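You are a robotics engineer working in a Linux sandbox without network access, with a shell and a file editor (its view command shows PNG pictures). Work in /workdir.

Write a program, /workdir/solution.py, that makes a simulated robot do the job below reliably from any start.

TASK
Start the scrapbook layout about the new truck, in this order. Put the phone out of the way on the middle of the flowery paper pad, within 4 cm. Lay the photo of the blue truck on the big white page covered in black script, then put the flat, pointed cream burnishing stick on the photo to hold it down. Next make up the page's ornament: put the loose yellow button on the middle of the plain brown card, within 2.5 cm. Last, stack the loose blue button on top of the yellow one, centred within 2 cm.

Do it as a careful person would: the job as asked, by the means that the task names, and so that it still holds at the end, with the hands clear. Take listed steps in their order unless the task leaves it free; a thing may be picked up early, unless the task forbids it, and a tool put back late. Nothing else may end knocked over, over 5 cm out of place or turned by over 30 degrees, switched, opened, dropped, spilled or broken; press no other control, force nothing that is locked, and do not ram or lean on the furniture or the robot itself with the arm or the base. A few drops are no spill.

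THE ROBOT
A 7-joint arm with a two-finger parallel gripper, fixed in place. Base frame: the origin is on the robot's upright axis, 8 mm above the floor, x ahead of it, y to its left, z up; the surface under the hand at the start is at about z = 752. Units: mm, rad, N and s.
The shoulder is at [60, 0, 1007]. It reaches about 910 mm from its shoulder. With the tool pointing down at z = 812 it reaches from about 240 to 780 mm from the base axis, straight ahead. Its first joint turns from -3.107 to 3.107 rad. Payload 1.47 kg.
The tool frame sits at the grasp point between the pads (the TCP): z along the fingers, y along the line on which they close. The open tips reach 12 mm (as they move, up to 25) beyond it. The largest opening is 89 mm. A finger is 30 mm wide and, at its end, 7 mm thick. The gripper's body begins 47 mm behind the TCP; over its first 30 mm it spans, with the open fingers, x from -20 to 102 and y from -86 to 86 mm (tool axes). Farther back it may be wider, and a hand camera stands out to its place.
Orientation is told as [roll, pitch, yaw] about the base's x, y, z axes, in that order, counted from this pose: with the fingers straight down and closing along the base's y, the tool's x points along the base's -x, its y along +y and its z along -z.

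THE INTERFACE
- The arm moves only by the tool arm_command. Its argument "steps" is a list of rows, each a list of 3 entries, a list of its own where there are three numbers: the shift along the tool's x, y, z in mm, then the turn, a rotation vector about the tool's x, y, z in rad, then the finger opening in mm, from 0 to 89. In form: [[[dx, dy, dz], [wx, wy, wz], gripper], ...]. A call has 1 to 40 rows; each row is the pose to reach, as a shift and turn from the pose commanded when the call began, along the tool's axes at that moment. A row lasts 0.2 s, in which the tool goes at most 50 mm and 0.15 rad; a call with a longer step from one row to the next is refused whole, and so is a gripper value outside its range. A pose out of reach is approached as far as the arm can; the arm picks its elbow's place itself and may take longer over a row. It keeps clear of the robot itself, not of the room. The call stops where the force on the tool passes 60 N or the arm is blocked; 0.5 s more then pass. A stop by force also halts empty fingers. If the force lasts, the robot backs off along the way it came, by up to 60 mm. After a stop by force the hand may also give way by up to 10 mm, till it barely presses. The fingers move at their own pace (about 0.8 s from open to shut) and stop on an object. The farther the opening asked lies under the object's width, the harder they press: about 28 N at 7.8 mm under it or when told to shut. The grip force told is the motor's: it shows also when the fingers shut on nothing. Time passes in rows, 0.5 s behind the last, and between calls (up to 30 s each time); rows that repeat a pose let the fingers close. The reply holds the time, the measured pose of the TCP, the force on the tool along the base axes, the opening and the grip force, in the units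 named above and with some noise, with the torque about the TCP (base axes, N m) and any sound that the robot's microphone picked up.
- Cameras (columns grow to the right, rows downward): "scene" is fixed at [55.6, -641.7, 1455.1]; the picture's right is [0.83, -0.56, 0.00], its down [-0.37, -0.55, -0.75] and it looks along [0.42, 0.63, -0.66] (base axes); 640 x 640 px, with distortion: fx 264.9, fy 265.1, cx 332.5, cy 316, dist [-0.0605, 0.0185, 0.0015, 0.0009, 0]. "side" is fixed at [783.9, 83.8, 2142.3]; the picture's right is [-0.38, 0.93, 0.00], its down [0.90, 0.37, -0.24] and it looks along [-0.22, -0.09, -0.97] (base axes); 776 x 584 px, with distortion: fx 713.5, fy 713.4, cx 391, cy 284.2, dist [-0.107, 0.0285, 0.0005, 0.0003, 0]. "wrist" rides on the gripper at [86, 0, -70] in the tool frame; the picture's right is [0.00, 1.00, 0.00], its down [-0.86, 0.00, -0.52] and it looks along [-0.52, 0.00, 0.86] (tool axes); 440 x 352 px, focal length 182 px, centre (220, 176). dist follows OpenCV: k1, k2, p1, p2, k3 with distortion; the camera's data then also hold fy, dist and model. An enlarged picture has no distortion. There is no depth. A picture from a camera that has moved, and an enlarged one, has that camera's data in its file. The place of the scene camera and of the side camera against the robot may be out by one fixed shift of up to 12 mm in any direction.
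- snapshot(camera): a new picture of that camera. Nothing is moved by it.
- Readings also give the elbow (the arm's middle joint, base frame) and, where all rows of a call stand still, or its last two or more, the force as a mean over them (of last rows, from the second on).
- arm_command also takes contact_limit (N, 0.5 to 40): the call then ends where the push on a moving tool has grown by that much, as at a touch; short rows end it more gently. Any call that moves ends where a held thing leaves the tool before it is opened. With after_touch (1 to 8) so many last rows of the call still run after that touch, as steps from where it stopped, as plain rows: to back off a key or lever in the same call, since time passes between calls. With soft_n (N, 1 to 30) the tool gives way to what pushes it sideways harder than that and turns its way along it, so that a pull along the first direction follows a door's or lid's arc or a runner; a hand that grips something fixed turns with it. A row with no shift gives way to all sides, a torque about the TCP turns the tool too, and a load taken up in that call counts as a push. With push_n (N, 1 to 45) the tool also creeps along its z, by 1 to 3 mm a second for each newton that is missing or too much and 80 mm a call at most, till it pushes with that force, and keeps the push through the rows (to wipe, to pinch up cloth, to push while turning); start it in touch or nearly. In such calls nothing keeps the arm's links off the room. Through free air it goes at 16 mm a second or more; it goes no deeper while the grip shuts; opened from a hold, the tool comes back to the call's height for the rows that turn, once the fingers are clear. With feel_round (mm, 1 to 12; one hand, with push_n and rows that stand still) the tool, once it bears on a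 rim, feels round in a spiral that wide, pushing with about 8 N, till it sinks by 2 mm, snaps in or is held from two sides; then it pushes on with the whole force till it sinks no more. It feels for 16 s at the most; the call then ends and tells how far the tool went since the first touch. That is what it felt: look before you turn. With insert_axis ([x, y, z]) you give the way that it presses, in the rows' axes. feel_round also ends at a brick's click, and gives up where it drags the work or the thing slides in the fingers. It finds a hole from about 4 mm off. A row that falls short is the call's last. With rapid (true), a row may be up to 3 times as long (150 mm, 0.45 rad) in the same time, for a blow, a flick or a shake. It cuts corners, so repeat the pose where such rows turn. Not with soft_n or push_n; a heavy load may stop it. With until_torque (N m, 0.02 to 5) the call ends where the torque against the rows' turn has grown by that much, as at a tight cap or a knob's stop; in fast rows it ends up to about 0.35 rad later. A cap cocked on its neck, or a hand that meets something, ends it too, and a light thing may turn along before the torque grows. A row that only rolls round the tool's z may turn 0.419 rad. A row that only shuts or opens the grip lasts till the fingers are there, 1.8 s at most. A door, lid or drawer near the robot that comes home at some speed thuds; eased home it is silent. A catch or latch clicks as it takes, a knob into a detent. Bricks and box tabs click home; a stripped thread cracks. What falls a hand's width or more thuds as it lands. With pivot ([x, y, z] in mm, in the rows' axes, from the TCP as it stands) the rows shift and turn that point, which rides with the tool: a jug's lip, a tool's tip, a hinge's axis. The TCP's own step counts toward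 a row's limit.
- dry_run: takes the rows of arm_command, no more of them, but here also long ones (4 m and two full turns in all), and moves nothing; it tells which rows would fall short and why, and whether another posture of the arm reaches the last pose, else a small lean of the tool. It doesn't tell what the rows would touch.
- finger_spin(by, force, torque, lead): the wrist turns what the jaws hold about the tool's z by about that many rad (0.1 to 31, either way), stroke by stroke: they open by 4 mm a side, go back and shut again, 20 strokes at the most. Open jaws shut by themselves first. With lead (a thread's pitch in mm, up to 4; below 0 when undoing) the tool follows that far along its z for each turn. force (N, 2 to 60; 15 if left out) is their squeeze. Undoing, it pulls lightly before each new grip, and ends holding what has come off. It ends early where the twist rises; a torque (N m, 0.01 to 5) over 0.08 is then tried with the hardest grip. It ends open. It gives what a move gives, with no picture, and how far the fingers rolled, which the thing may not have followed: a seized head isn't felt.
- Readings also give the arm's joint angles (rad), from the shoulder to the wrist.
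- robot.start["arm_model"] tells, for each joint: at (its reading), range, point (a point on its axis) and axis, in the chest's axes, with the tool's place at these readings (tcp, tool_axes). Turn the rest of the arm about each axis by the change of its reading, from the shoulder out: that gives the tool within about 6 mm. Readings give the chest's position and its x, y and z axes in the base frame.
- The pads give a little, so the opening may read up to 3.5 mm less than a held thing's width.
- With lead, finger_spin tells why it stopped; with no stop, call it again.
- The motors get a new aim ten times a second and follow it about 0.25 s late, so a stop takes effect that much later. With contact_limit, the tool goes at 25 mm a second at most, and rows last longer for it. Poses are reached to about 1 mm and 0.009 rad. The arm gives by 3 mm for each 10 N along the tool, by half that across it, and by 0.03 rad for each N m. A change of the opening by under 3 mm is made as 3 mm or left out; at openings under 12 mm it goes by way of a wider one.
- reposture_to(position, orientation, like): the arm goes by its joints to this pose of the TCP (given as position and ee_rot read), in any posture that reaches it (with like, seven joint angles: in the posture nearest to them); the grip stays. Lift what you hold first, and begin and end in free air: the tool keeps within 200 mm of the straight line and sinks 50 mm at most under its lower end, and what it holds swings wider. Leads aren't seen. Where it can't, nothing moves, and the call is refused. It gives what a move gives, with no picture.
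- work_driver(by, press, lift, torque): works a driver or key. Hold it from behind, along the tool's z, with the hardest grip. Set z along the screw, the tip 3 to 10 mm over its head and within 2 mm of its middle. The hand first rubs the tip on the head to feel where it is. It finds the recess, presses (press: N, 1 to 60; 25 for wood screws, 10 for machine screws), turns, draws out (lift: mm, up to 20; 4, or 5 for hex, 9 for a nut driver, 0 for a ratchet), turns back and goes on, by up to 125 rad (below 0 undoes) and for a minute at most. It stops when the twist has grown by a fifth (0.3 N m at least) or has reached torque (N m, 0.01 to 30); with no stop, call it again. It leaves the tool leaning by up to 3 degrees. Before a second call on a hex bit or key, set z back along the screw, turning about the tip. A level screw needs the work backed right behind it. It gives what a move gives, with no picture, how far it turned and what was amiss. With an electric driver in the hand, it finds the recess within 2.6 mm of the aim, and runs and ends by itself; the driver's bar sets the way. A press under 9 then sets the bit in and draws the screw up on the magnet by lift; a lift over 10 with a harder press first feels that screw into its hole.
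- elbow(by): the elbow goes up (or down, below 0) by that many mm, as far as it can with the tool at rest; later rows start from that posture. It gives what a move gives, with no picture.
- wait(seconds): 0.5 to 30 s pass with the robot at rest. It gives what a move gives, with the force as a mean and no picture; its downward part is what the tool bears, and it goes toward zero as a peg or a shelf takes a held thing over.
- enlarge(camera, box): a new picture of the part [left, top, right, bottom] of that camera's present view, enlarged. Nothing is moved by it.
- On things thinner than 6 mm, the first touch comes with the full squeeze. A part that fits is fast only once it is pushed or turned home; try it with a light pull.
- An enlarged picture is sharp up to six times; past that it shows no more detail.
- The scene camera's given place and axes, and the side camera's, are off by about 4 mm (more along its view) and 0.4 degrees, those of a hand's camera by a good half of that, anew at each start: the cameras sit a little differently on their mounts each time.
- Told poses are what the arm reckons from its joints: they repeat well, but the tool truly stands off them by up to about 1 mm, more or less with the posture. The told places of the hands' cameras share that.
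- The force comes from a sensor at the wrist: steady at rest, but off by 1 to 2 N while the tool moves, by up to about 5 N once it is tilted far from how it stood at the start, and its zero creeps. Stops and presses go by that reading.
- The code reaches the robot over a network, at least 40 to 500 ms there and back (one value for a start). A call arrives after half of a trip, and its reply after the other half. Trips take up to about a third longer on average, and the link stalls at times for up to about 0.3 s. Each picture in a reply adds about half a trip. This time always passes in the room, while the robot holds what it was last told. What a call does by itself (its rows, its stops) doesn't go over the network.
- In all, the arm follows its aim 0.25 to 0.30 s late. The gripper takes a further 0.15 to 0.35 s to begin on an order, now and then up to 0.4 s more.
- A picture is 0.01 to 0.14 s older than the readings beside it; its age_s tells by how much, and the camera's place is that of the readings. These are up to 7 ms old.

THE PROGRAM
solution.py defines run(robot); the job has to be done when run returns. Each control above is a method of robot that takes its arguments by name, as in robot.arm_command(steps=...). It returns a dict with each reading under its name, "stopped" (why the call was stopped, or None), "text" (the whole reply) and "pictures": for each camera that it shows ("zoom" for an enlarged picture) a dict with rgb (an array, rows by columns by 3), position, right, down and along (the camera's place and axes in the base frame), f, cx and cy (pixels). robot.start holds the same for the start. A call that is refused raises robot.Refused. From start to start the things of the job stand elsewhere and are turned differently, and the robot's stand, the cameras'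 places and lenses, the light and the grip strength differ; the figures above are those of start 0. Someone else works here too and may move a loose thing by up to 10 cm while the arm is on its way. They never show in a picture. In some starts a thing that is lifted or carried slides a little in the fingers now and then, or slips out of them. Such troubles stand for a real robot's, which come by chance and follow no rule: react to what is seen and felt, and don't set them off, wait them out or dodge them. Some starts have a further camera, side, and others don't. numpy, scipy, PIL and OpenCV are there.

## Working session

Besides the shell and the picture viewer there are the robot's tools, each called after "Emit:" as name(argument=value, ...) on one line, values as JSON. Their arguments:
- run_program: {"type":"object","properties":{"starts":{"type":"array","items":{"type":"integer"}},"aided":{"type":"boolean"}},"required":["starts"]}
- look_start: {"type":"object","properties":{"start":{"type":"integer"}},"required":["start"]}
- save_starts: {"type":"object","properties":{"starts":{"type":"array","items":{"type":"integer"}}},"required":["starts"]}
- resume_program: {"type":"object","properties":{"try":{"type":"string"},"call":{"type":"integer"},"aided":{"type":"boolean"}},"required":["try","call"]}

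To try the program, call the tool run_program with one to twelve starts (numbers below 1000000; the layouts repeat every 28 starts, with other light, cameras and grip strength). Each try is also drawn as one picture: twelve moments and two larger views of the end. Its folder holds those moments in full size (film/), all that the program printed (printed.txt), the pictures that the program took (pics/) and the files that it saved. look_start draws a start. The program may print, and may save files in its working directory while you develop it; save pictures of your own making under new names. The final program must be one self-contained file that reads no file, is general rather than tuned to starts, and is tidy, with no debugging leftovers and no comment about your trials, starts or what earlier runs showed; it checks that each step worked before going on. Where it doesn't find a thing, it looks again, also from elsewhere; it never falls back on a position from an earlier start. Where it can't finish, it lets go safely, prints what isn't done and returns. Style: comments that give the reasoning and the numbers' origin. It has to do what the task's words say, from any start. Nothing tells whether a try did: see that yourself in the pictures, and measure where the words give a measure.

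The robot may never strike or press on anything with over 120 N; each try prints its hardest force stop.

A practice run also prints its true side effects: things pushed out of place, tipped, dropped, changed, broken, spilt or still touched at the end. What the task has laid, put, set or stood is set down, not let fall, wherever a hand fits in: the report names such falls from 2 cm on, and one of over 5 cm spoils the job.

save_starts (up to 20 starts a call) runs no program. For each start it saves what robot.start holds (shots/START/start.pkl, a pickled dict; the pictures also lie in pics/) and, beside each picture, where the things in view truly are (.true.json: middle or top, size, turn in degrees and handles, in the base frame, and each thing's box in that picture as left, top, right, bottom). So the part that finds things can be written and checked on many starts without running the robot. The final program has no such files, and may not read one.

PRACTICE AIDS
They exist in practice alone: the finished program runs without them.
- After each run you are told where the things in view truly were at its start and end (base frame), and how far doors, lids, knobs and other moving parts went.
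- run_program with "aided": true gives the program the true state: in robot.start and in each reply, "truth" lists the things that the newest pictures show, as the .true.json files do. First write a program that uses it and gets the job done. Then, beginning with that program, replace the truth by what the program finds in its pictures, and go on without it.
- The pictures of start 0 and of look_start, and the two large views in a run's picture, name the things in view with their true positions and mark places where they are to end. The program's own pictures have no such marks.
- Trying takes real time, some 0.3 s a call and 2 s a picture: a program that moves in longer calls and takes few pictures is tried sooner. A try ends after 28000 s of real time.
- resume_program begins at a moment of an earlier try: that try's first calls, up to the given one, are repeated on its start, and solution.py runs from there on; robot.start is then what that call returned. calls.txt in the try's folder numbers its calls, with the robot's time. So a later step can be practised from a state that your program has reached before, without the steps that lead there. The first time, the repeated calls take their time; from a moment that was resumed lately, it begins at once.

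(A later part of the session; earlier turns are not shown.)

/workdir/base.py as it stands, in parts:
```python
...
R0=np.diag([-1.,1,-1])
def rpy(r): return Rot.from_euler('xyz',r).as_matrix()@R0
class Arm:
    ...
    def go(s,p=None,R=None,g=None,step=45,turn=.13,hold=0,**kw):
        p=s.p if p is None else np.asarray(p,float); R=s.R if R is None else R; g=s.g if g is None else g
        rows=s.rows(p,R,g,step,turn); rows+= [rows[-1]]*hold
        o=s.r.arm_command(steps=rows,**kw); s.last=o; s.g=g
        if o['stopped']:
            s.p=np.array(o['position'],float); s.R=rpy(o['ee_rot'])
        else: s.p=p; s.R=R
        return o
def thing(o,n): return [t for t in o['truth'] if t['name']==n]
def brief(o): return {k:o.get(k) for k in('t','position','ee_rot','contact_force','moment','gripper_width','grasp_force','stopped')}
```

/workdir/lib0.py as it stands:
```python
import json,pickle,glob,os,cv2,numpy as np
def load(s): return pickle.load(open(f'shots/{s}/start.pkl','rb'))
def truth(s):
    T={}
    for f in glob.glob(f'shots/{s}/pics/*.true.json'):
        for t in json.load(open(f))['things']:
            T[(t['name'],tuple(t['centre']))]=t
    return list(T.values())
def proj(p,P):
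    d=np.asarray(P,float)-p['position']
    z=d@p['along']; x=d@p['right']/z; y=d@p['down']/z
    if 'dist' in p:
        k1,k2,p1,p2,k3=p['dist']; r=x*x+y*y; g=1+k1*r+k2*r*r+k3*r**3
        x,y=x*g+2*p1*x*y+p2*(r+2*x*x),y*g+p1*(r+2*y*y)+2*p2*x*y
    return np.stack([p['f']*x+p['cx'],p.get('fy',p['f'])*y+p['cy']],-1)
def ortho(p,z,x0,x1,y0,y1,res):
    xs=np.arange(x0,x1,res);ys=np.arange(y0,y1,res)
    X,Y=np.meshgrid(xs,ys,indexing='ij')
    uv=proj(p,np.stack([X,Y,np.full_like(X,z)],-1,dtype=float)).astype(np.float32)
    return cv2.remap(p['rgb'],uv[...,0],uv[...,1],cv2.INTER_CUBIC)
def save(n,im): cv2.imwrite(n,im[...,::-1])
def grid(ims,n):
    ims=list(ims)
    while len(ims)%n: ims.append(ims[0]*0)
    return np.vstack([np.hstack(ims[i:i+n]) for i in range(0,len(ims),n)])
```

View /workdir/v/a.png

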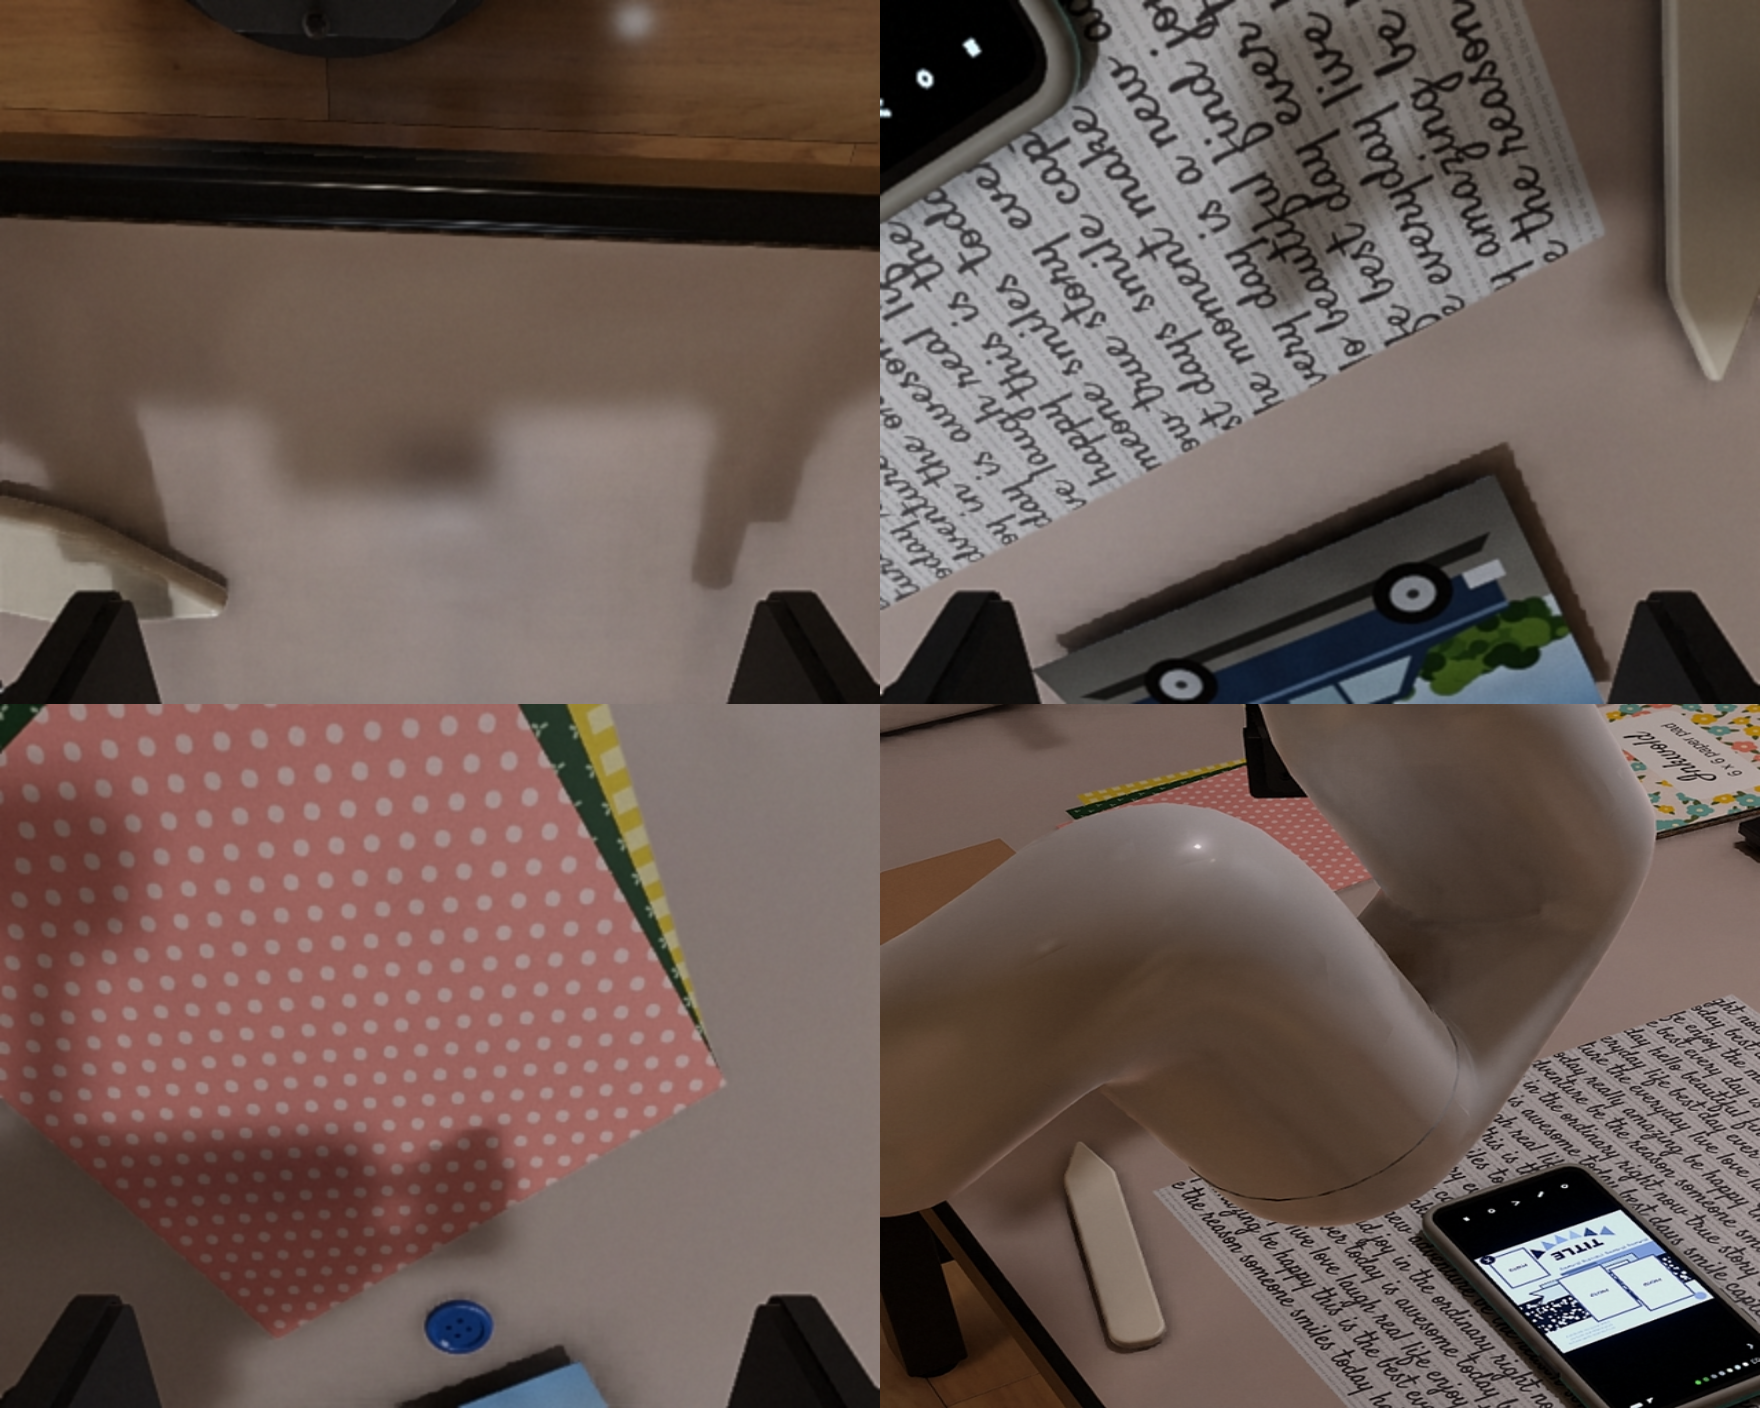

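```bash
cd /workdir; cat >> base.py <<'E'
class Kin:
    def __init__(s,start):
        m=start['arm_model']; s.q0=np.array(m['at']); s.lim=np.array(m['range'])
        C=np.array(start['chest axes']).T; c=np.array(start['chest position'])
        s.pt=np.array(m['point'])@C.T+c; ax=np.array(m['axis'])@C.T; s.ax=ax/np.linalg.norm(ax,axis=1)[:,None]
        s.tcp=C@np.array(m['tcp'])+c; s.R=Rot.from_matrix(C@np.array(m['tool_axes']).T).as_matrix()
    def fk(s,q):
        R=np.eye(3);t=np.zeros(3);P=[];A=[]
        for i in range(7):
            P.append(R@s.pt[i]+t);A.append(R@s.ax[i])
            Q=cv2.Rodrigues(s.ax[i]*(q[i]-s.q0[i]))[0]
            t=t+R@(s.pt[i]-Q@s.pt[i]);R=R@Q
        return R@s.tcp+t,R@s.R,np.array(P),np.array(A)
    def ik(s,p,R,q,free=(0,1,2,3,4,5,6)):
        q=np.array(q,float);free=list(free)
        for it in range(100):
            p1,R1,P,A=s.fk(q)
            e=np.r_[(p-p1)/300,cv2.Rodrigues(R@R1.T)[0].ravel()]
            if np.linalg.norm(e)<1e-4: return q
            J=np.vstack([np.cross(A,p1-P).T/300,A.T])[:,free]
            dq=J.T@np.linalg.solve(J@J.T+1e-3*np.eye(6),e)
            q[free]+=dq*min(1,.4/np.abs(dq).max())
            q[:6]=np.clip(q[:6],s.lim[:6,0],s.lim[:6,1])
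        return None
E
python3 -c "
from lib0 import *; from base import *
np.set_printoptions(precision=2,suppress=True)
k=Kin(load(0))
p,R,P,A=k.fk(np.zeros(7));print(p,R,P,A,sep='\n')
for s in range(28): print(load(s)['joint angles'])
for x in (250,300,400,600,700,760,780,800,850,880):
  for pit in (0,-.15,-.3,-.5):
    R=rpy([0,pit,0])@np.diag([-1,-1,1])
    print(x,pit,k.ik(np.array([x,0,770.]),R,[0,0,0,1.5,0,1.5,0],(0,1,3,4,5,6)))
"
```

```text
[ -40.98    0.16 1889.36]
[[-1. -0. -0.]
 [ 0. -1. -0.]
 [-0. -0.  1.]]
[[  60.      0.1  1007.1 ]
 [  60.      0.1  1007.1 ]
 [  59.94    0.14 1300.08]
 [ 112.51    0.19 1300.08]
 [  34.97    0.15 1642.57]
 [  34.97    0.15 1642.57]
 [ -40.98    0.17 1739.56]]
[[ 0.  0.  1.]
 [ 0.  1.  0.]
 [-0. -0.  1.]
 [ 0.  1.  0.]
 [-0. -0.  1.]
 [ 0.  1.  0.]
 [-0. -0.  1.]]
[1.73, -0.461, -1.082, 2.032, -0.414, 1.358, -2.354]
[-0.426, -0.038, -0.007, 1.833, 0.0, 1.347, 2.705]
[0.808, -0.539, -0.086, 2.539, -0.049, 1.14, -2.386]
[-0.522, -0.103, -0.197, 1.871, -0.019, 1.372, 2.426]
[-1.644, -0.806, 1.049, 2.007, 0.677, 1.604, 2.4]
[0.777, -0.024, 0.019, 1.84, 0.0, 1.326, -2.346]
[1.656, -0.604, -1.103, 2.192, -0.553, 1.297, -2.339]
[1.58, -0.684, -1.03, 2.169, -0.583, 1.403, -2.365]
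[1.47, -0.574, -1.3, 2.03, -0.571, 1.326, -2.772]
[1.532, -0.716, -1.169, 2.234, -0.677, 1.306, -2.461]
[-0.466, 0.014, -0.021, 1.923, 0.0, 1.206, 2.655]
[0.583, 0.035, 0.101, 1.906, -0.003, 1.201, -2.454]
[1.506, -0.7, -0.993, 2.08, -0.572, 1.504, -2.457]
[-1.726, -0.829, 1.103, 2.108, 0.717, 1.511, 2.292]
[1.007, -0.607, -0.41, 2.356, -0.236, 1.36, -2.428]
[0.283, 0.047, 0.232, 2.011, -0.012, 1.086, -2.62]
[1.049, -0.476, -0.461, 2.225, -0.209, 1.353, -2.463]
[1.419, -0.731, -0.96, 2.018, -0.579, 1.597, -2.553]
[-0.649, 0.023, -0.052, 1.791, 0.002, 1.325, 2.44]
[0.494, 0.035, 0.12, 1.939, -0.009, 1.168, -2.529]
[1.614, -0.599, -1.021, 2.068, -0.508, 1.435, -2.382]
[-0.604, 0.021, -0.024, 1.869, 0.002, 1.251, 2.512]
[-0.232, 0.024, -0.257, 1.96, 0.007, 1.155, 2.651]
[0.799, -0.529, -0.01, 2.571, -0.007, 1.101, -2.347]
[-0.18, 0.044, -0.288, 2.018, 0.014, 1.082, 2.667]
[1.457, -0.848, -0.815, 2.155, -0.581, 1.634, -2.337]
[-0.799, -0.017, -0.031, 1.936, 0.0, 1.223, 2.313]
[-1.07, 0.049, 0.469, 1.974, -0.024, 1.124, 2.553]
250 0 None
250 -0.15 None
250 -0.3 None
250 -0.5 None
300 0 [-0.   -0.32  0.    3.06  0.    0.4  -0.  ]
300 -0.15 None
300 -0.3 None
300 -0.5 None
400 0 [-0.    0.01  0.    2.72  0.    0.41 -0.  ]
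400 -0.15 [-0.   -0.03  0.    2.84  0.    0.18 -0.  ]
400 -0.3 None
400 -0.5 [-0.    0.1   0.    3.05 -0.   -0.51  0.  ]
600 0 [-0.    0.51  0.    1.95  0.    0.67 -0.  ]
600 -0.15 [-0.    0.46  0.    2.11  0.    0.43 -0.  ]
600 -0.3 [-0.    0.43  0.    2.24  0.    0.18 -0.  ]
600 -0.5 [-0.    0.44  0.    2.38 -0.   -0.17  0.  ]
700 0 [-0.    0.81  0.    1.44  0.    0.89 -0.  ]
700 -0.15 [-0.    0.72  0.    1.64  0.    0.63 -0.  ]
700 -0.3 [-0.    0.67  0.    1.81  0.    0.36 -0.  ]
700 -0.5 [ 0.    0.65  0.    1.98  0.    0.02 -0.  ]
760 0 [-0.    1.08  0.    0.96  0.    1.11 -0.  ]
760 -0.15 [-0.    0.92  0.    1.28  0.    0.79 -0.  ]
760 -0.3 [-0.    0.84  0.    1.49  0.    0.51 -0.  ]
760 -0.5 [-0.    0.79  0.    1.7   0.    0.15 -0.  ]
780 0 [-0.    1.25  0.    0.64  0.    1.25 -0.  ]
780 -0.15 [-0.    1.01  0.    1.12  0.    0.86 -0.  ]
780 -0.3 [-0.    0.91  0.    1.37  0.    0.57 -0.  ]
780 -0.5 [-0.    0.85  0.    1.59  0.    0.2  -0.  ]
800 0 None
800 -0.15 [-0.    1.12  0.    0.91  0.    0.96 -0.  ]
800 -0.3 [-0.    0.99  0.    1.22  0.    0.63 -0.  ]
800 -0.5 [-0.    0.91  0.    1.48  0.    0.26 -0.  ]
850 0 None
850 -0.15 None
850 -0.3 [-0.    1.31  0.    0.62  0.    0.91 -0.  ]
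850 -0.5 [-0.    1.1   0.    1.12  0.    0.43 -0.  ]
880 0 None
880 -0.15 None
880 -0.3 None
880 -0.5 [-0.    1.28  0.    0.77  0.    0.59 -0.  ]
```

```bash
cd /workdir; cat >> base.py <<'E'
def Rz(a): return Rot.from_euler('z',a).as_matrix()
def Ry(a): return Rot.from_euler('y',a).as_matrix()
def Rx(a): return Rot.from_euler('x',a).as_matrix()
def torpy(R): return Rot.from_matrix(R@R0).as_euler('xyz').tolist()
def natural(k,p,R):
    az=np.arctan2(p[1],p[0]-60)
    best=None
    for q5 in (0,1.5,-1.5):
      for q7 in (0,2,-2):
        q=k.ik(np.asarray(p,float),R,[az,.3,0,2,q5,.8,q7],(0,1,3,4,5,6))
        if q is not None:
            q[6]=(q[6]+np.pi)%(2*np.pi)-np.pi
            c=abs(q[4])+.3*abs(q[6])+10*(abs(q[6])>3.0)
            if best is None or c<best[0]: best=(c,q)
    return None if best is None else best[1]
def repost(a,k,p,R):
    q=natural(k,p,R); print('q',None if q is None else np.round(q,2))
    o=a.r.reposture_to(position=list(map(float,p)),orientation=torpy(R),**({} if q is None else dict(like=q.tolist())))
    a.p=np.array(p,float);a.R=R;a.last=o
    return o
def aim(o,P,half):
    d=np.asarray(P)-o['position'];R=rpy(o['ee_rot']);d=R.T@d-[86,0,-70]
    z=d@[-.516,0,.857];u=220+182*d[1]/z;v=176+182*(d@[-.857,0,-.516])/z
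    return [int(max(0,u-half)),int(max(0,v-half*.8)),int(min(440,u+half)),int(min(352,v+half*.8))]
E
cat base.py > solution.py; cat >> solution.py <<'E'
def run(robot):
    a=Arm(robot);k=Kin(robot.start)
    ph=thing(robot.start,'truck photo')[0]; c=np.array(ph['centre'])
    for yaw in (np.pi,2.3,1.57,-1.57,-2.3):
        d=np.array([np.cos(yaw),np.sin(yaw),0])
        R=rpy([0,-.6,yaw])
        try:
            o=repost(a,k,c-130*d+[0,0,200],R); print(o['text'])
        except robot.Refused as e: print(e); continue
        o=a.go(c-130*d+[0,0,50]); print(brief(o))
        robot.enlarge(camera='wrist',box=aim(o,c,80))
        a.go(c-130*d+[0,0,200])
E
```

```text
(no output)
```

Emit:
run_program(starts=[0], aided=true)

```text
start 0: the program ran to its end; ended at 34 s after 20 calls; force stops 0; side effects: none; picture: runs/004_start0/film.png
truly, at the start (base frame, mm): phone middle [425.0, -150.0, 757.0], turned 176.0 degrees; paper pad middle [753.0, 227.0, 755.0], turned 84.0 degrees; truck photo middle [440.0, 104.0, 763.0], its own corners [[367.0, 159.0, 762.0], [361.0, 58.0, 762.0], [513.0, 49.0, 762.0], [519.0, 150.0, 762.0]], 100% lying open; script scrapbook page middle [461.0, -139.0, 752.0], its own corners [[313.0, 19.0, 752.0], [304.0, -286.0, 752.0], [608.0, -296.0, 752.0], [618.0, 9.0, 752.0]], 100% lying open; paper burnisher middle [282.0, -4.0, 754.0], turned -107.0 degrees; button middle [684.0, 42.0, 753.0], turned 18.0 degrees; kraft card middle [348.0, 318.0, 752.0], its own corners [[297.0, 355.0, 752.0], [298.0, 279.0, 752.0], [400.0, 280.0, 752.0], [398.0, 356.0, 752.0]], 100% lying open; button middle [491.0, 174.0, 753.0], turned 8.0 degrees; pink dotted paper middle [510.0, 280.0, 753.0], its own corners [[429.0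, 351.0, 753.0], [439.0, 199.0, 752.0], [591.0, 210.0, 753.0], [581.0, 362.0, 753.0]], 100% lying open; green sprig paper middle [516.0, 288.0, 752.0], its own corners [[442.0, 366.0, 752.0], [439.0, 214.0, 752.0], [591.0, 211.0, 752.0], [594.0, 363.0, 752.0]], 100% lying open; yellow check paper middle [523.0, 296.0, 752.0], its own corners [[455.0, 380.0, 752.0], [439.0, 228.0, 752.0], [590.0, 212.0, 752.0], [606.0, 364.0, 752.0]], 100% lying open; embossing crank middle [544.0, 470.0, 875.0], turned to 0.0 degrees (shut 0.0, open 1440.0); black ink pad lid middle [745.0, 93.0, 763.0], turned -92.0 degrees; blank gift tag middle [627.0, 422.0, 752.0], its own corners [[657.0, 444.0, 752.0], [588.0, 446.0, 752.0], [587.0, 401.0, 752.0], [655.0, 399.0, 752.0]], 100% lying open; black ink pad middle [745.0, 93.0, 757.0], turned -92.0 degrees; paper pad's cover middle [755.0, 227.0, 758.0], turned to -0.0 degrees (shut 0.0, open 180.0)
truly, at the end (base frame, mm): phone middle [425.0, -150.0, 757.0], turned 176.0 degrees; paper pad middle [753.0, 227.0, 755.0], turned 84.0 degrees; truck photo middle [440.0, 104.0, 763.0], its own corners [[367.0, 159.0, 762.0], [361.0, 58.0, 762.0], [513.0, 49.0, 762.0], [519.0, 150.0, 762.0]], 100% lying open; script scrapbook page middle [461.0, -139.0, 752.0], its own corners [[313.0, 19.0, 752.0], [304.0, -286.0, 752.0], [608.0, -296.0, 752.0], [618.0, 9.0, 752.0]], 100% lying open; paper burnisher middle [282.0, -4.0, 754.0], turned -107.0 degrees; button middle [684.0, 42.0, 753.0], turned 18.0 degrees; kraft card middle [348.0, 318.0, 752.0], its own corners [[297.0, 355.0, 752.0], [298.0, 279.0, 752.0], [400.0, 280.0, 752.0], [398.0, 356.0, 752.0]], 100% lying open; button middle [491.0, 174.0, 753.0], turned 8.0 degrees; pink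 dotted paper middle [510.0, 280.0, 753.0], its own corners [[429.0, 351.0, 753.0], [439.0, 199.0, 752.0], [591.0, 210.0, 753.0], [581.0, 362.0, 753.0]], 100% lying open; green sprig paper middle [516.0, 288.0, 752.0], its own corners [[442.0, 366.0, 752.0], [439.0, 214.0, 752.0], [591.0, 211.0, 752.0], [594.0, 363.0, 752.0]], 100% lying open; yellow check paper middle [523.0, 296.0, 752.0], its own corners [[455.0, 380.0, 752.0], [439.0, 228.0, 752.0], [590.0, 212.0, 752.0], [606.0, 364.0, 752.0]], 100% lying open; embossing crank middle [544.0, 470.0, 875.0], turned to 0.0 degrees (shut 0.0, open 1440.0); paper pad's cover middle [755.0, 227.0, 758.0], turned to -0.0 degrees (shut 0.0, open 180.0); black ink pad lid middle [745.0, 93.0, 763.0], turned -92.0 degrees; blank gift tag middle [627.0, 422.0, 752.0], its own corners [[657.0, 444.0, 752.0], [588.0, 446.0, 752.0], [587.0, 401.0, 752.0], [655.0, 399.0, 752.0]], 100% lying open; punch lever middle [745.0, 413.0, 788.0], turned to -0.0 degrees (shut 0.0, open 12.0)
truly, parts that move: embossing crank turns from 0 (shut) to 1440 (open) degrees: 0 at the start, 0 to 0 on the way, 0 at the end; paper pad's cover turns from 0 (shut) to 180 (open) degrees: -0 at the start, -0 to -0 on the way, -0 at the end; embossing folder's lid turns from 0 (shut) to 110 (open) degrees: -0 at the start, -0 to -0 on the way, -0 at the end; punch lever turns from 0 (shut) to 12 (open) degrees: -0 at the start, -0 to -0 on the way, -0 at the end
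ce': 0.0, 'stopped': None}
q [-0.18  0.37  0.    1.6   0.36  1.66  0.61]
t: 9.9
position: [526.3, 7.5, 963.8]
ee_rot: [-0.003, -0.597, 2.3]
contact_force: [-0.4, -0.1, -0.2]
moment: [0.03, -0.03, -0.03]
gripper_width: 88.7
grasp_force: 0.2
joint angles: [-0.175, 0.363, -0.002, 1.6, 0.36, 1.662, 0.609]
elbow: [211.1, -27.1, 1261.9]
chest position: [-0.1, 0.1, 1007.1]
chest axes: [[1.0, -0.0001, 0.0], [0.0001, 1.0, 0.0], [0.0, 0.0, 1.0]]
{'t': 11.6, 'position': [526.6, 7.6, 812.6], 'ee_rot': [-0.002, -0.6, 2.302], 'contact_force': [0.2, 0.3, -0.5], 'moment': [-0.02, 0.03, 0.03], 'gripper_width': 88.7, 'grasp_force': 0.1, 'stopped': None}
q [-0.39 -0.14  0.    2.26  0.57  1.32  0.95]
t: 15.9
position: [439.6, -26.6, 963.0]
ee_rot: [-0.004, -0.602, 1.566]
contact_force: [0.1, 0.1, 0.0]
moment: [0.0, 0.02, 0.02]
gripper_width: 88.7
grasp_force: 0.0
joint angles: [-0.398, -0.145, 0.009, 2.267, 0.576, 1.316, 0.953]
elbow: [68.9, -3.2, 1305.0]
chest position: [0.0, 0.1, 1007.1]
chest axes: [[1.0, 0.0, 0.0], [0.0, 1.0, 0.0], [0.0, 0.0, 1.0]]
{'t': 17.6, 'position': [439.7, -25.7, 812.1], 'ee_rot': [0.0, -0.604, 1.569], 'contact_force': [0.2, 0.1, -0.2], 'moment': [0.0, 0.02, 0.02], 'gripper_width': 88.7, 'grasp_force': 0.2, 'stopped': None}
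q [ 0.78  0.24  0.    1.78 -0.41  1.57 -0.7 ]
t: 23.0
position: [439.6, 234.0, 962.5]
ee_rot: [0.002, -0.602, -1.571]
contact_force: [0.0, -0.4, -0.5]
moment: [0.0, -0.01, 0.0]
gripper_width: 88.7
grasp_force: 0.0
joint angles: [0.747, 0.244, 0.035, 1.777, -0.422, 1.571, -0.689]
elbow: [148.0, 84.0, 1279.1]
chest position: [0.0, 0.1, 1007.1]
chest axes: [[1.0, 0.0001, 0.0], [-0.0001, 1.0, 0.0], [0.0, 0.0, 1.0]]
{'t': 24.8, 'position': [440.2, 234.5, 813.9], 'ee_rot': [0.002, -0.602, -1.571], 'contact_force': [0.3, -0.2, -0.1], 'moment': [0.0, 0.03, -0.01], 'gripper_width': 88.7, 'grasp_force': 0.0, 'stopped': None}
q [ 0.51  0.66  0.    1.13 -0.2   1.92 -0.35]
t: 29.2
position: [526.7, 200.6, 962.6]
ee_rot: [-0.004, -0.599, -2.299]
contact_force: [-0.2, -0.1, -0.5]
moment: [-0.03, 0.0, -0.01]
gripper_width: 88.7
grasp_force: 0.1
joint angles: [0.499, 0.663, 0.01, 1.127, -0.201, 1.92, -0.346]
elbow: [253.9, 106.9, 1206.1]
chest position: [0.0, 0.1, 1007.1]
chest axes: [[1.0, -0.0001, 0.0], [0.0001, 1.0, 0.0], [0.0, 0.0, 1.0]]
{'t': 30.9, 'position': [526.9, 201.1, 813.6], 'ee_rot': [-0.002, -0.6, -2.299], 'contact_force': [0.1, -0.3, -0.2], 'moment': [0.01, 0.0, -0.02], 'gripper_width': 88.7, 'grasp_force': 0.2, 'stopped': None}
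```

```bash
cd /workdir; cat > zs.py <<'E'
from lib0 import *
import sys
r=sorted(glob.glob('runs/*'))[-1] if len(sys.argv)<2 or sys.argv[1]=='-' else glob.glob('runs/'+sys.argv[1]+'*')[0]
pat=sys.argv[2] if len(sys.argv)>2 else 'zoom'
n=int(sys.argv[3]) if len(sys.argv)>3 else 3
w=int(sys.argv[4]) if len(sys.argv)>4 else 550
f=sorted(glob.glob(r+f'/pics/*{pat}*.png'))
if len(sys.argv)>5: f=f[slice(*[int(x) if x else None for x in sys.argv[5].split(':')])]
ims=[]
for x in f:
    im=cv2.resize(cv2.imread(x),(w,int(w*.8)),interpolation=cv2.INTER_AREA)[...,::-1].copy()
    cv2.putText(im,os.path.basename(x)[:3],(3,15),0,.5,(255,255,0),1);ims.append(im)
save('v/a.png',grid(ims,n));print(r,len(f))
E
python3 zs.py
```

```text
runs/004_start0 5
```

View /workdir/v/a.png

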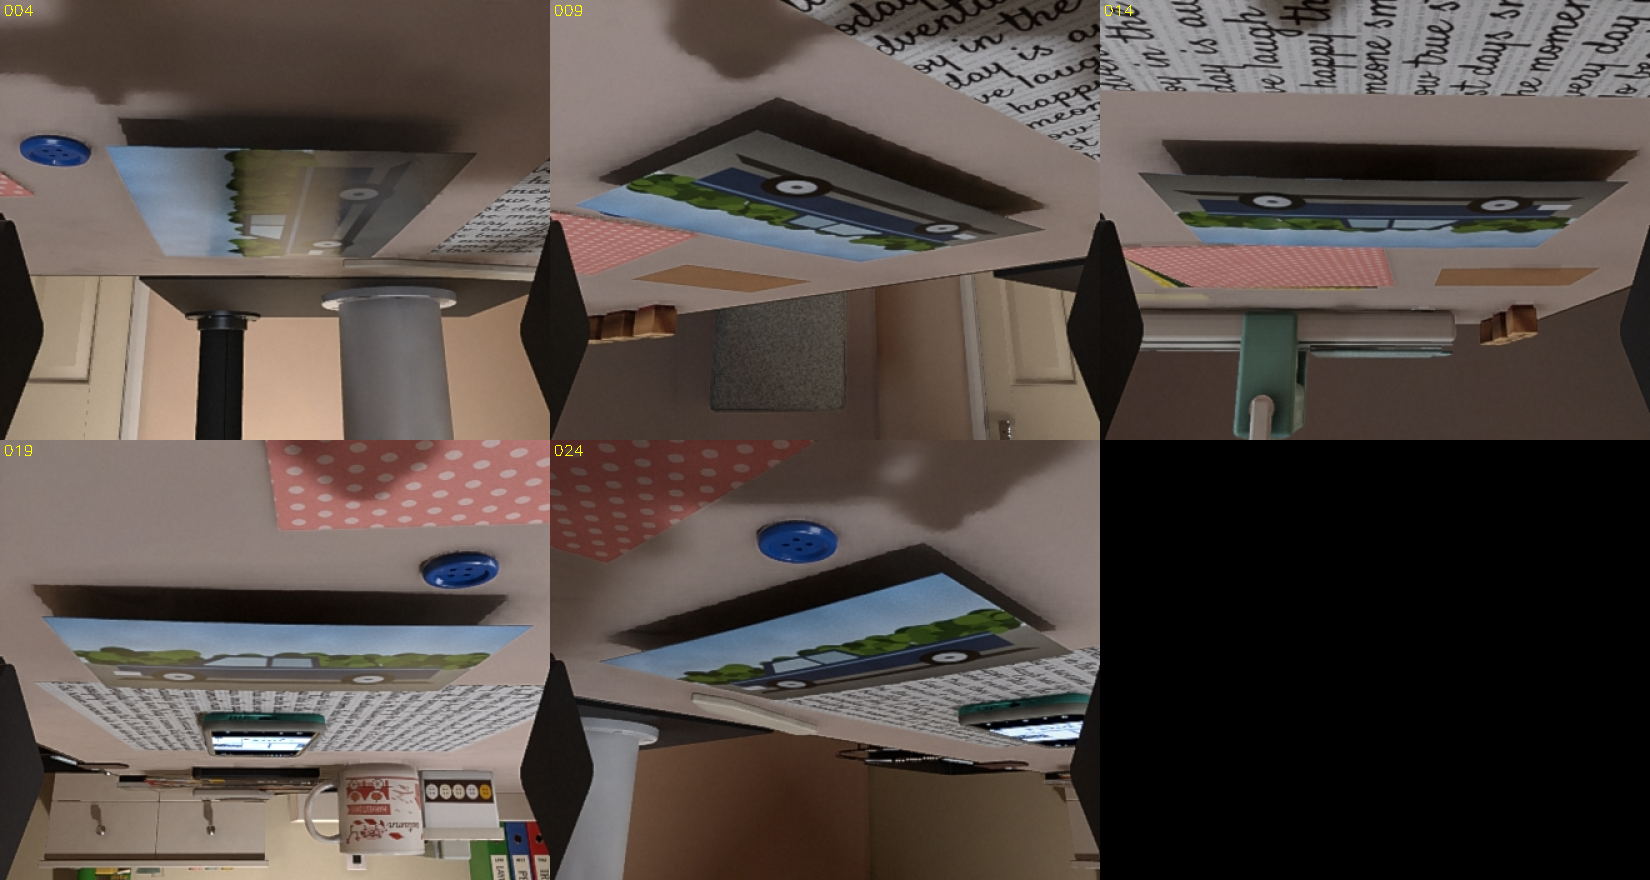

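```bash
cd /workdir; cat base.py > solution.py; cat >> solution.py <<'E'
def run(robot):
    a=Arm(robot);k=Kin(robot.start)
    S=robot.start['pictures']['scene']
    p=np.array([420,-200,1000.])
    v=S['position']-p; v/=np.linalg.norm(v)
    x=-v; z=np.array([0,0,-1.]);z-=x*(x@z);z/=np.linalg.norm(z)
    R=np.c_[x,np.cross(z,x),z]
    o=repost(a,k,p,R)
    c=p-50*z-S['position'];u=S['cx']+S['f']*(c@S['right'])/(c@S['along']);w=S['cy']+S['f']*(c@S['down'])/(c@S['along'])
    for g in (89,40,15,0):
        o=a.go(g=g,hold=5);print(brief(o))
        o=robot.enlarge(camera='scene',box=[int(u-53),int(w-53),int(u+53),int(w+53)])
        pickle.dump(o,open(f'g{g}.pkl','wb'))
    R=rpy([0,0,np.pi])
    repost(a,k,[620,100,850],R)
    for g in (0,15,25,35,50,70,89):
        a.go([620,100,790],R,g=g,hold=5)
        o=a.go([620,100,750],step=3,contact_limit=3);print(g,brief(o))
        o=robot.wait(seconds=.5);print(brief(o))
        a.go([620,100,790],R)
E
```

```text
(no output)
```

Emit:
run_program(starts=[0])

```text
start 0: the program ran to its end; ended at 72 s after 38 calls; force stops 0; side effects: none; picture: runs/005_start0/film.png
truly, at the start (base frame, mm): phone middle [425.0, -150.0, 757.0], turned 176.0 degrees; paper pad middle [753.0, 227.0, 755.0], turned 84.0 degrees; truck photo middle [440.0, 104.0, 763.0], its own corners [[367.0, 159.0, 762.0], [361.0, 58.0, 762.0], [513.0, 49.0, 762.0], [519.0, 150.0, 762.0]], 100% lying open; script scrapbook page middle [461.0, -139.0, 752.0], its own corners [[313.0, 19.0, 752.0], [304.0, -286.0, 752.0], [608.0, -296.0, 752.0], [618.0, 9.0, 752.0]], 100% lying open; paper burnisher middle [282.0, -4.0, 754.0], turned -107.0 degrees; button middle [684.0, 42.0, 753.0], turned 18.0 degrees; kraft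 card middle [348.0, 318.0, 752.0], its own corners [[297.0, 355.0, 752.0], [298.0, 279.0, 752.0], [400.0, 280.0, 752.0], [398.0, 356.0, 752.0]], 100% lying open; button middle [491.0, 174.0, 753.0], turned 8.0 degrees; pink dotted paper middle [510.0, 280.0, 753.0], its own corners [[429.0, 351.0, 753.0], [439.0, 199.0, 752.0], [591.0, 210.0, 753.0], [581.0, 362.0, 753.0]], 100% lying open; green sprig paper middle [516.0, 288.0, 752.0], its own corners [[442.0, 366.0, 752.0], [439.0, 214.0, 752.0], [591.0, 211.0, 752.0], [594.0, 363.0, 752.0]], 100% lying open; yellow check paper middle [523.0, 296.0, 752.0], its own corners [[455.0, 380.0, 752.0], [439.0, 228.0, 752.0], [590.0, 212.0, 752.0], [606.0, 364.0, 752.0]], 100% lying open; embossing crank middle [544.0, 470.0, 875.0], turned to 0.0 degrees (shut 0.0, open 1440.0); black ink pad lid middle [745.0, 93.0, 763.0], turned -92.0 degrees; blank gift tag middle [627.0, 422.0, 752.0], its own corners [[657.0, 444.0, 752.0], [588.0, 446.0, 752.0], [587.0, 401.0, 752.0], [655.0, 399.0, 752.0]], 100% lying open; black ink pad middle [745.0, 93.0, 757.0], turned -92.0 degrees; paper pad's cover middle [755.0, 227.0, 758.0], turned to -0.0 degrees (shut 0.0, open 180.0)
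truly, at the end (base frame, mm): phone middle [425.0, -150.0, 757.0], turned 176.0 degrees; paper pad middle [753.0, 227.0, 755.0], turned 84.0 degrees; truck photo middle [440.0, 104.0, 763.0], its own corners [[367.0, 159.0, 762.0], [361.0, 58.0, 762.0], [513.0, 49.0, 762.0], [519.0, 150.0, 762.0]], 100% lying open; script scrapbook page middle [461.0, -139.0, 752.0], its own corners [[313.0, 19.0, 752.0], [304.0, -286.0, 752.0], [608.0, -296.0, 752.0], [618.0, 9.0, 752.0]], 100% lying open; paper burnisher middle [282.0, -4.0, 754.0], turned -107.0 degrees; button middle [684.0, 42.0, 753.0], turned 18.0 degrees; kraft card middle [348.0, 318.0, 752.0], its own corners [[297.0, 355.0, 752.0], [298.0, 279.0, 752.0], [400.0, 280.0, 752.0], [398.0, 356.0, 752.0]], 100% lying open; button middle [491.0, 174.0, 753.0], turned 8.0 degrees; black ink pad lid middle [745.0, 93.0, 763.0], turned -92.0 degrees; black ink pad middle [745.0, 93.0, 757.0], turned -92.0 degrees; teal ink pad lid middle [742.0, -2.0, 763.0], turned -92.0 degrees; teal ink pad middle [742.0, -2.0, 757.0], turned -92.0 degrees; paper pad's cover middle [755.0, 227.0, 758.0], turned to -0.0 degrees (shut 0.0, open 180.0); teal dotted pad sheet middle [755.0, 227.0, 755.0], its own corners [[821.0, 143.0, 755.0], [838.0, 295.0, 755.0], [688.0, 311.0, 756.0], [671.0, 160.0, 756.0]], 100% lying open; blue check pad sheet middle [755.0, 227.0, 755.0], its own corners [[821.0, 143.0, 755.0], [838.0, 295.0, 755.0], [688.0, 311.0, 755.0], [671.0, 160.0, 755.0]], 100% lying open; yellow leaf pad sheet middle [755.0, 227.0, 755.0], its own corners [[821.0, 143.0, 754.0], [838.0, 295.0, 754.0], [688.0, 311.0, 755.0], [671.0, 160.0, 755.0]], 100% lying open
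truly, parts that move: embossing crank turns from 0 (shut) to 1440 (open) degrees: 0 at the start, 0 to 0 on the way, 0 at the end; paper pad's cover turns from 0 (shut) to 180 (open) degrees: -0 at the start, -0 to -0 on the way, -0 at the end
e commanded pose now lies on the row's line, as far along as the tool got"}
{'t': 39.2, 'position': [620.3, 100.0, 776.5], 'ee_rot': [0.0, 0.002, 3.135], 'contact_force': [0.0, 0.0, 0.0], 'moment': [0.0, 0.01, -0.01], 'gripper_width': 24.8, 'grasp_force': 0.0, 'stopped': None}
35 {'t': 45.2, 'position': [619.5, 99.9, 776.2], 'ee_rot': [0.0, 0.0, -3.14], 'contact_force': [-0.3, -0.1, 0.3], 'moment': [0.01, -0.02, 0.0], 'gripper_width': 34.7, 'grasp_force': 0.1, 'stopped': "stopped in row 7: the force on the tool changed by as much as was asked; the commanded pose now lies on the row's line, as far along as the tool got"}
{'t': 46.6, 'position': [619.6, 99.9, 776.2], 'ee_rot': [0.0, 0.002, -3.14], 'contact_force': [-0.1, -0.1, 0.1], 'moment': [0.01, 0.0, 0.0], 'gripper_width': 34.7, 'grasp_force': 0.1, 'stopped': None}
50 {'t': 52.7, 'position': [619.9, 100.1, 774.4], 'ee_rot': [0.0, 0.002, -3.14], 'contact_force': [0.0, 0.2, 0.3], 'moment': [-0.02, 0.0, 0.0], 'gripper_width': 50.0, 'grasp_force': 0.0, 'stopped': "stopped in row 7: the force on the tool changed by as much as was asked; the commanded pose now lies on the row's line, as far along as the tool got"}
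{'t': 54.1, 'position': [619.9, 100.1, 774.5], 'ee_rot': [0.0, 0.002, -3.14], 'contact_force': [0.0, 0.3, 0.1], 'moment': [-0.04, 0.01, -0.01], 'gripper_width': 50.0, 'grasp_force': 0.1, 'stopped': None}
70 {'t': 60.7, 'position': [620.0, 99.9, 770.2], 'ee_rot': [0.0, 0.002, -3.14], 'contact_force': [-0.1, 0.2, 0.5], 'moment': [-0.02, 0.0, -0.02], 'gripper_width': 70.0, 'grasp_force': 0.3, 'stopped': "stopped in row 9: the force on the tool changed by as much as was asked; the commanded pose now lies on the row's line, as far along as the tool got"}
{'t': 62.1, 'position': [620.0, 99.9, 770.2], 'ee_rot': [0.0, 0.002, -3.14], 'contact_force': [-0.2, 0.2, 0.3], 'moment': [-0.02, -0.02, -0.01], 'gripper_width': 70.0, 'grasp_force': 0.0, 'stopped': None}
89 {'t': 69.0, 'position': [619.8, 100.4, 763.6], 'ee_rot': [0.0, -0.002, -3.14], 'contact_force': [-0.1, 0.0, 0.1], 'moment': [-0.01, -0.01, 0.0], 'gripper_width': 88.7, 'grasp_force': 0.0, 'stopped': "stopped in row 11: the force on the tool changed by as much as was asked; the commanded pose now lies on the row's line, as far along as the tool got"}
{'t': 70.5, 'position': [619.9, 100.4, 763.8], 'ee_rot': [0.0, -0.002, -3.14], 'contact_force': [-0.1, 0.1, 0.1], 'moment': [-0.02, -0.02, 0.0], 'gripper_width': 88.7, 'grasp_force': 0.1, 'stopped': None}
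```

```bash
cd /workdir; cut -c1-200 runs/005_start0/printed.txt; ls runs/005_start0; python3 -c "
from lib0 import *
f=sorted(glob.glob('runs/005_start0/pics/*zoom*.png'))
print(open(f[0][:-3]+'json').read())
save('v/a.png',grid([(255*(cv2.imread(x)[...,::-1]/255)**.6).astype('u1') for x in f],2))"
```

```text
q [-0.18 -0.    0.    2.02 -0.58  1.51 -0.91]
{'t': 5.2, 'position': [420.3, -199.9, 1000.1], 'ee_rot': [-0.002, -0.67, -2.257], 'contact_force': [-0.3, 0.0, -0.7], 'moment': [-0.05, 0.0, 0.02], 'gripper_width': 88.7, 'grasp_force': 0.0, 'stopped
{'t': 8.8, 'position': [420.3, -199.9, 1000.1], 'ee_rot': [-0.002, -0.67, -2.257], 'contact_force': [-0.3, -0.1, -0.7], 'moment': [-0.04, -0.01, 0.01], 'gripper_width': 39.4, 'grasp_force': 0.0, 'stop
{'t': 12.2, 'position': [420.3, -199.9, 1000.1], 'ee_rot': [-0.002, -0.67, -2.257], 'contact_force': [-0.3, -0.1, -0.6], 'moment': [-0.04, 0.0, 0.01], 'gripper_width': 14.3, 'grasp_force': 0.1, 'stopp
{'t': 15.4, 'position': [420.3, -199.9, 1000.1], 'ee_rot': [-0.002, -0.67, -2.257], 'contact_force': [-0.3, -0.1, -0.7], 'moment': [-0.04, 0.01, 0.01], 'gripper_width': 0.0, 'grasp_force': 22.7, 'stop
q [0.18 0.45 0.   1.78 0.   0.91 0.18]
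0 {'t': 23.0, 'position': [620.0, 100.3, 775.9], 'ee_rot': [0.0, 0.0, -3.14], 'contact_force': [0.0, 0.0, 0.4], 'moment': [-0.01, 0.03, 0.01], 'gripper_width': 0.0, 'grasp_force': 22.9, 'stopped': "st
{'t': 24.5, 'position': [620.0, 100.3, 775.9], 'ee_rot': [0.0, 0.0, -3.14], 'contact_force': [0.2, 0.1, 0.1], 'moment': [-0.01, 0.03, 0.01], 'gripper_width': 0.0, 'grasp_force': 22.7, 'stopped': None}
15 {'t': 30.4, 'position': [620.3, 99.5, 776.9], 'ee_rot': [0.0, -0.002, -3.14], 'contact_force': [-0.3, 0.0, 0.6], 'moment': [0.0, -0.02, 0.0], 'gripper_width': 15.0, 'grasp_force': 0.0, 'stopped': "
{'t': 31.8, 'position': [620.3, 99.5, 776.9], 'ee_rot': [0.0, 0.0, -3.14], 'contact_force': [0.1, -0.1, 0.0], 'moment': [0.02, 0.01, 0.0], 'gripper_width': 15.0, 'grasp_force': 0.2, 'stopped': None}
25 {'t': 37.7, 'position': [620.3, 100.0, 776.5], 'ee_rot': [0.0, 0.002, 3.135], 'contact_force': [0.0, 0.1, 0.2], 'moment': [-0.01, 0.02, -0.01], 'gripper_width': 24.8, 'grasp_force': 0.3, 'stopped':
{'t': 39.2, 'position': [620.3, 100.0, 776.5], 'ee_rot': [0.0, 0.002, 3.135], 'contact_force': [0.0, 0.0, 0.0], 'moment': [0.0, 0.01, -0.01], 'gripper_width': 24.8, 'grasp_force': 0.0, 'stopped': None
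35 {'t': 45.2, 'position': [619.5, 99.9, 776.2], 'ee_rot': [0.0, 0.0, -3.14], 'contact_force': [-0.3, -0.1, 0.3], 'moment': [0.01, -0.02, 0.0], 'gripper_width': 34.7, 'grasp_force': 0.1, 'stopped': "s
{'t': 46.6, 'position': [619.6, 99.9, 776.2], 'ee_rot': [0.0, 0.002, -3.14], 'contact_force': [-0.1, -0.1, 0.1], 'moment': [0.01, 0.0, 0.0], 'gripper_width': 34.7, 'grasp_force': 0.1, 'stopped': None}
50 {'t': 52.7, 'position': [619.9, 100.1, 774.4], 'ee_rot': [0.0, 0.002, -3.14], 'contact_force': [0.0, 0.2, 0.3], 'moment': [-0.02, 0.0, 0.0], 'gripper_width': 50.0, 'grasp_force': 0.0, 'stopped': "s
{'t': 54.1, 'position': [619.9, 100.1, 774.5], 'ee_rot': [0.0, 0.002, -3.14], 'contact_force': [0.0, 0.3, 0.1], 'moment': [-0.04, 0.01, -0.01], 'gripper_width': 50.0, 'grasp_force': 0.1, 'stopped': No
70 {'t': 60.7, 'position': [620.0, 99.9, 770.2], 'ee_rot': [0.0, 0.002, -3.14], 'contact_force': [-0.1, 0.2, 0.5], 'moment': [-0.02, 0.0, -0.02], 'gripper_width': 70.0, 'grasp_force': 0.3, 'stopped': 
{'t': 62.1, 'position': [620.0, 99.9, 770.2], 'ee_rot': [0.0, 0.002, -3.14], 'contact_force': [-0.2, 0.2, 0.3], 'moment': [-0.02, -0.02, -0.01], 'gripper_width': 70.0, 'grasp_force': 0.0, 'stopped': N
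89 {'t': 69.0, 'position': [619.8, 100.4, 763.6], 'ee_rot': [0.0, -0.002, -3.14], 'contact_force': [-0.1, 0.0, 0.1], 'moment': [-0.01, -0.01, 0.0], 'gripper_width': 88.7, 'grasp_force': 0.0, 'stopped'
{'t': 70.5, 'position': [619.9, 100.4, 763.8], 'ee_rot': [0.0, -0.002, -3.14], 'contact_force': [-0.1, 0.1, 0.1], 'moment': [-0.02, -0.02, 0.0], 'gripper_width': 88.7, 'grasp_force': 0.1, 'stopped': N
calls.txt
film
film.png
g0.pkl
g15.pkl
g40.pkl
g89.pkl
pics
printed.txt
solution.py
{"position": [55.6, -641.7, 1455.1], "right": [0.8309, -0.5564, 0.0], "down": [-0.3659, -0.5465, -0.7533], "along": [0.4192, 0.6259, -0.6577], "f": 1584.5, "cx": 190.0, "cy": 502.0, "age_s": 0.113}
```

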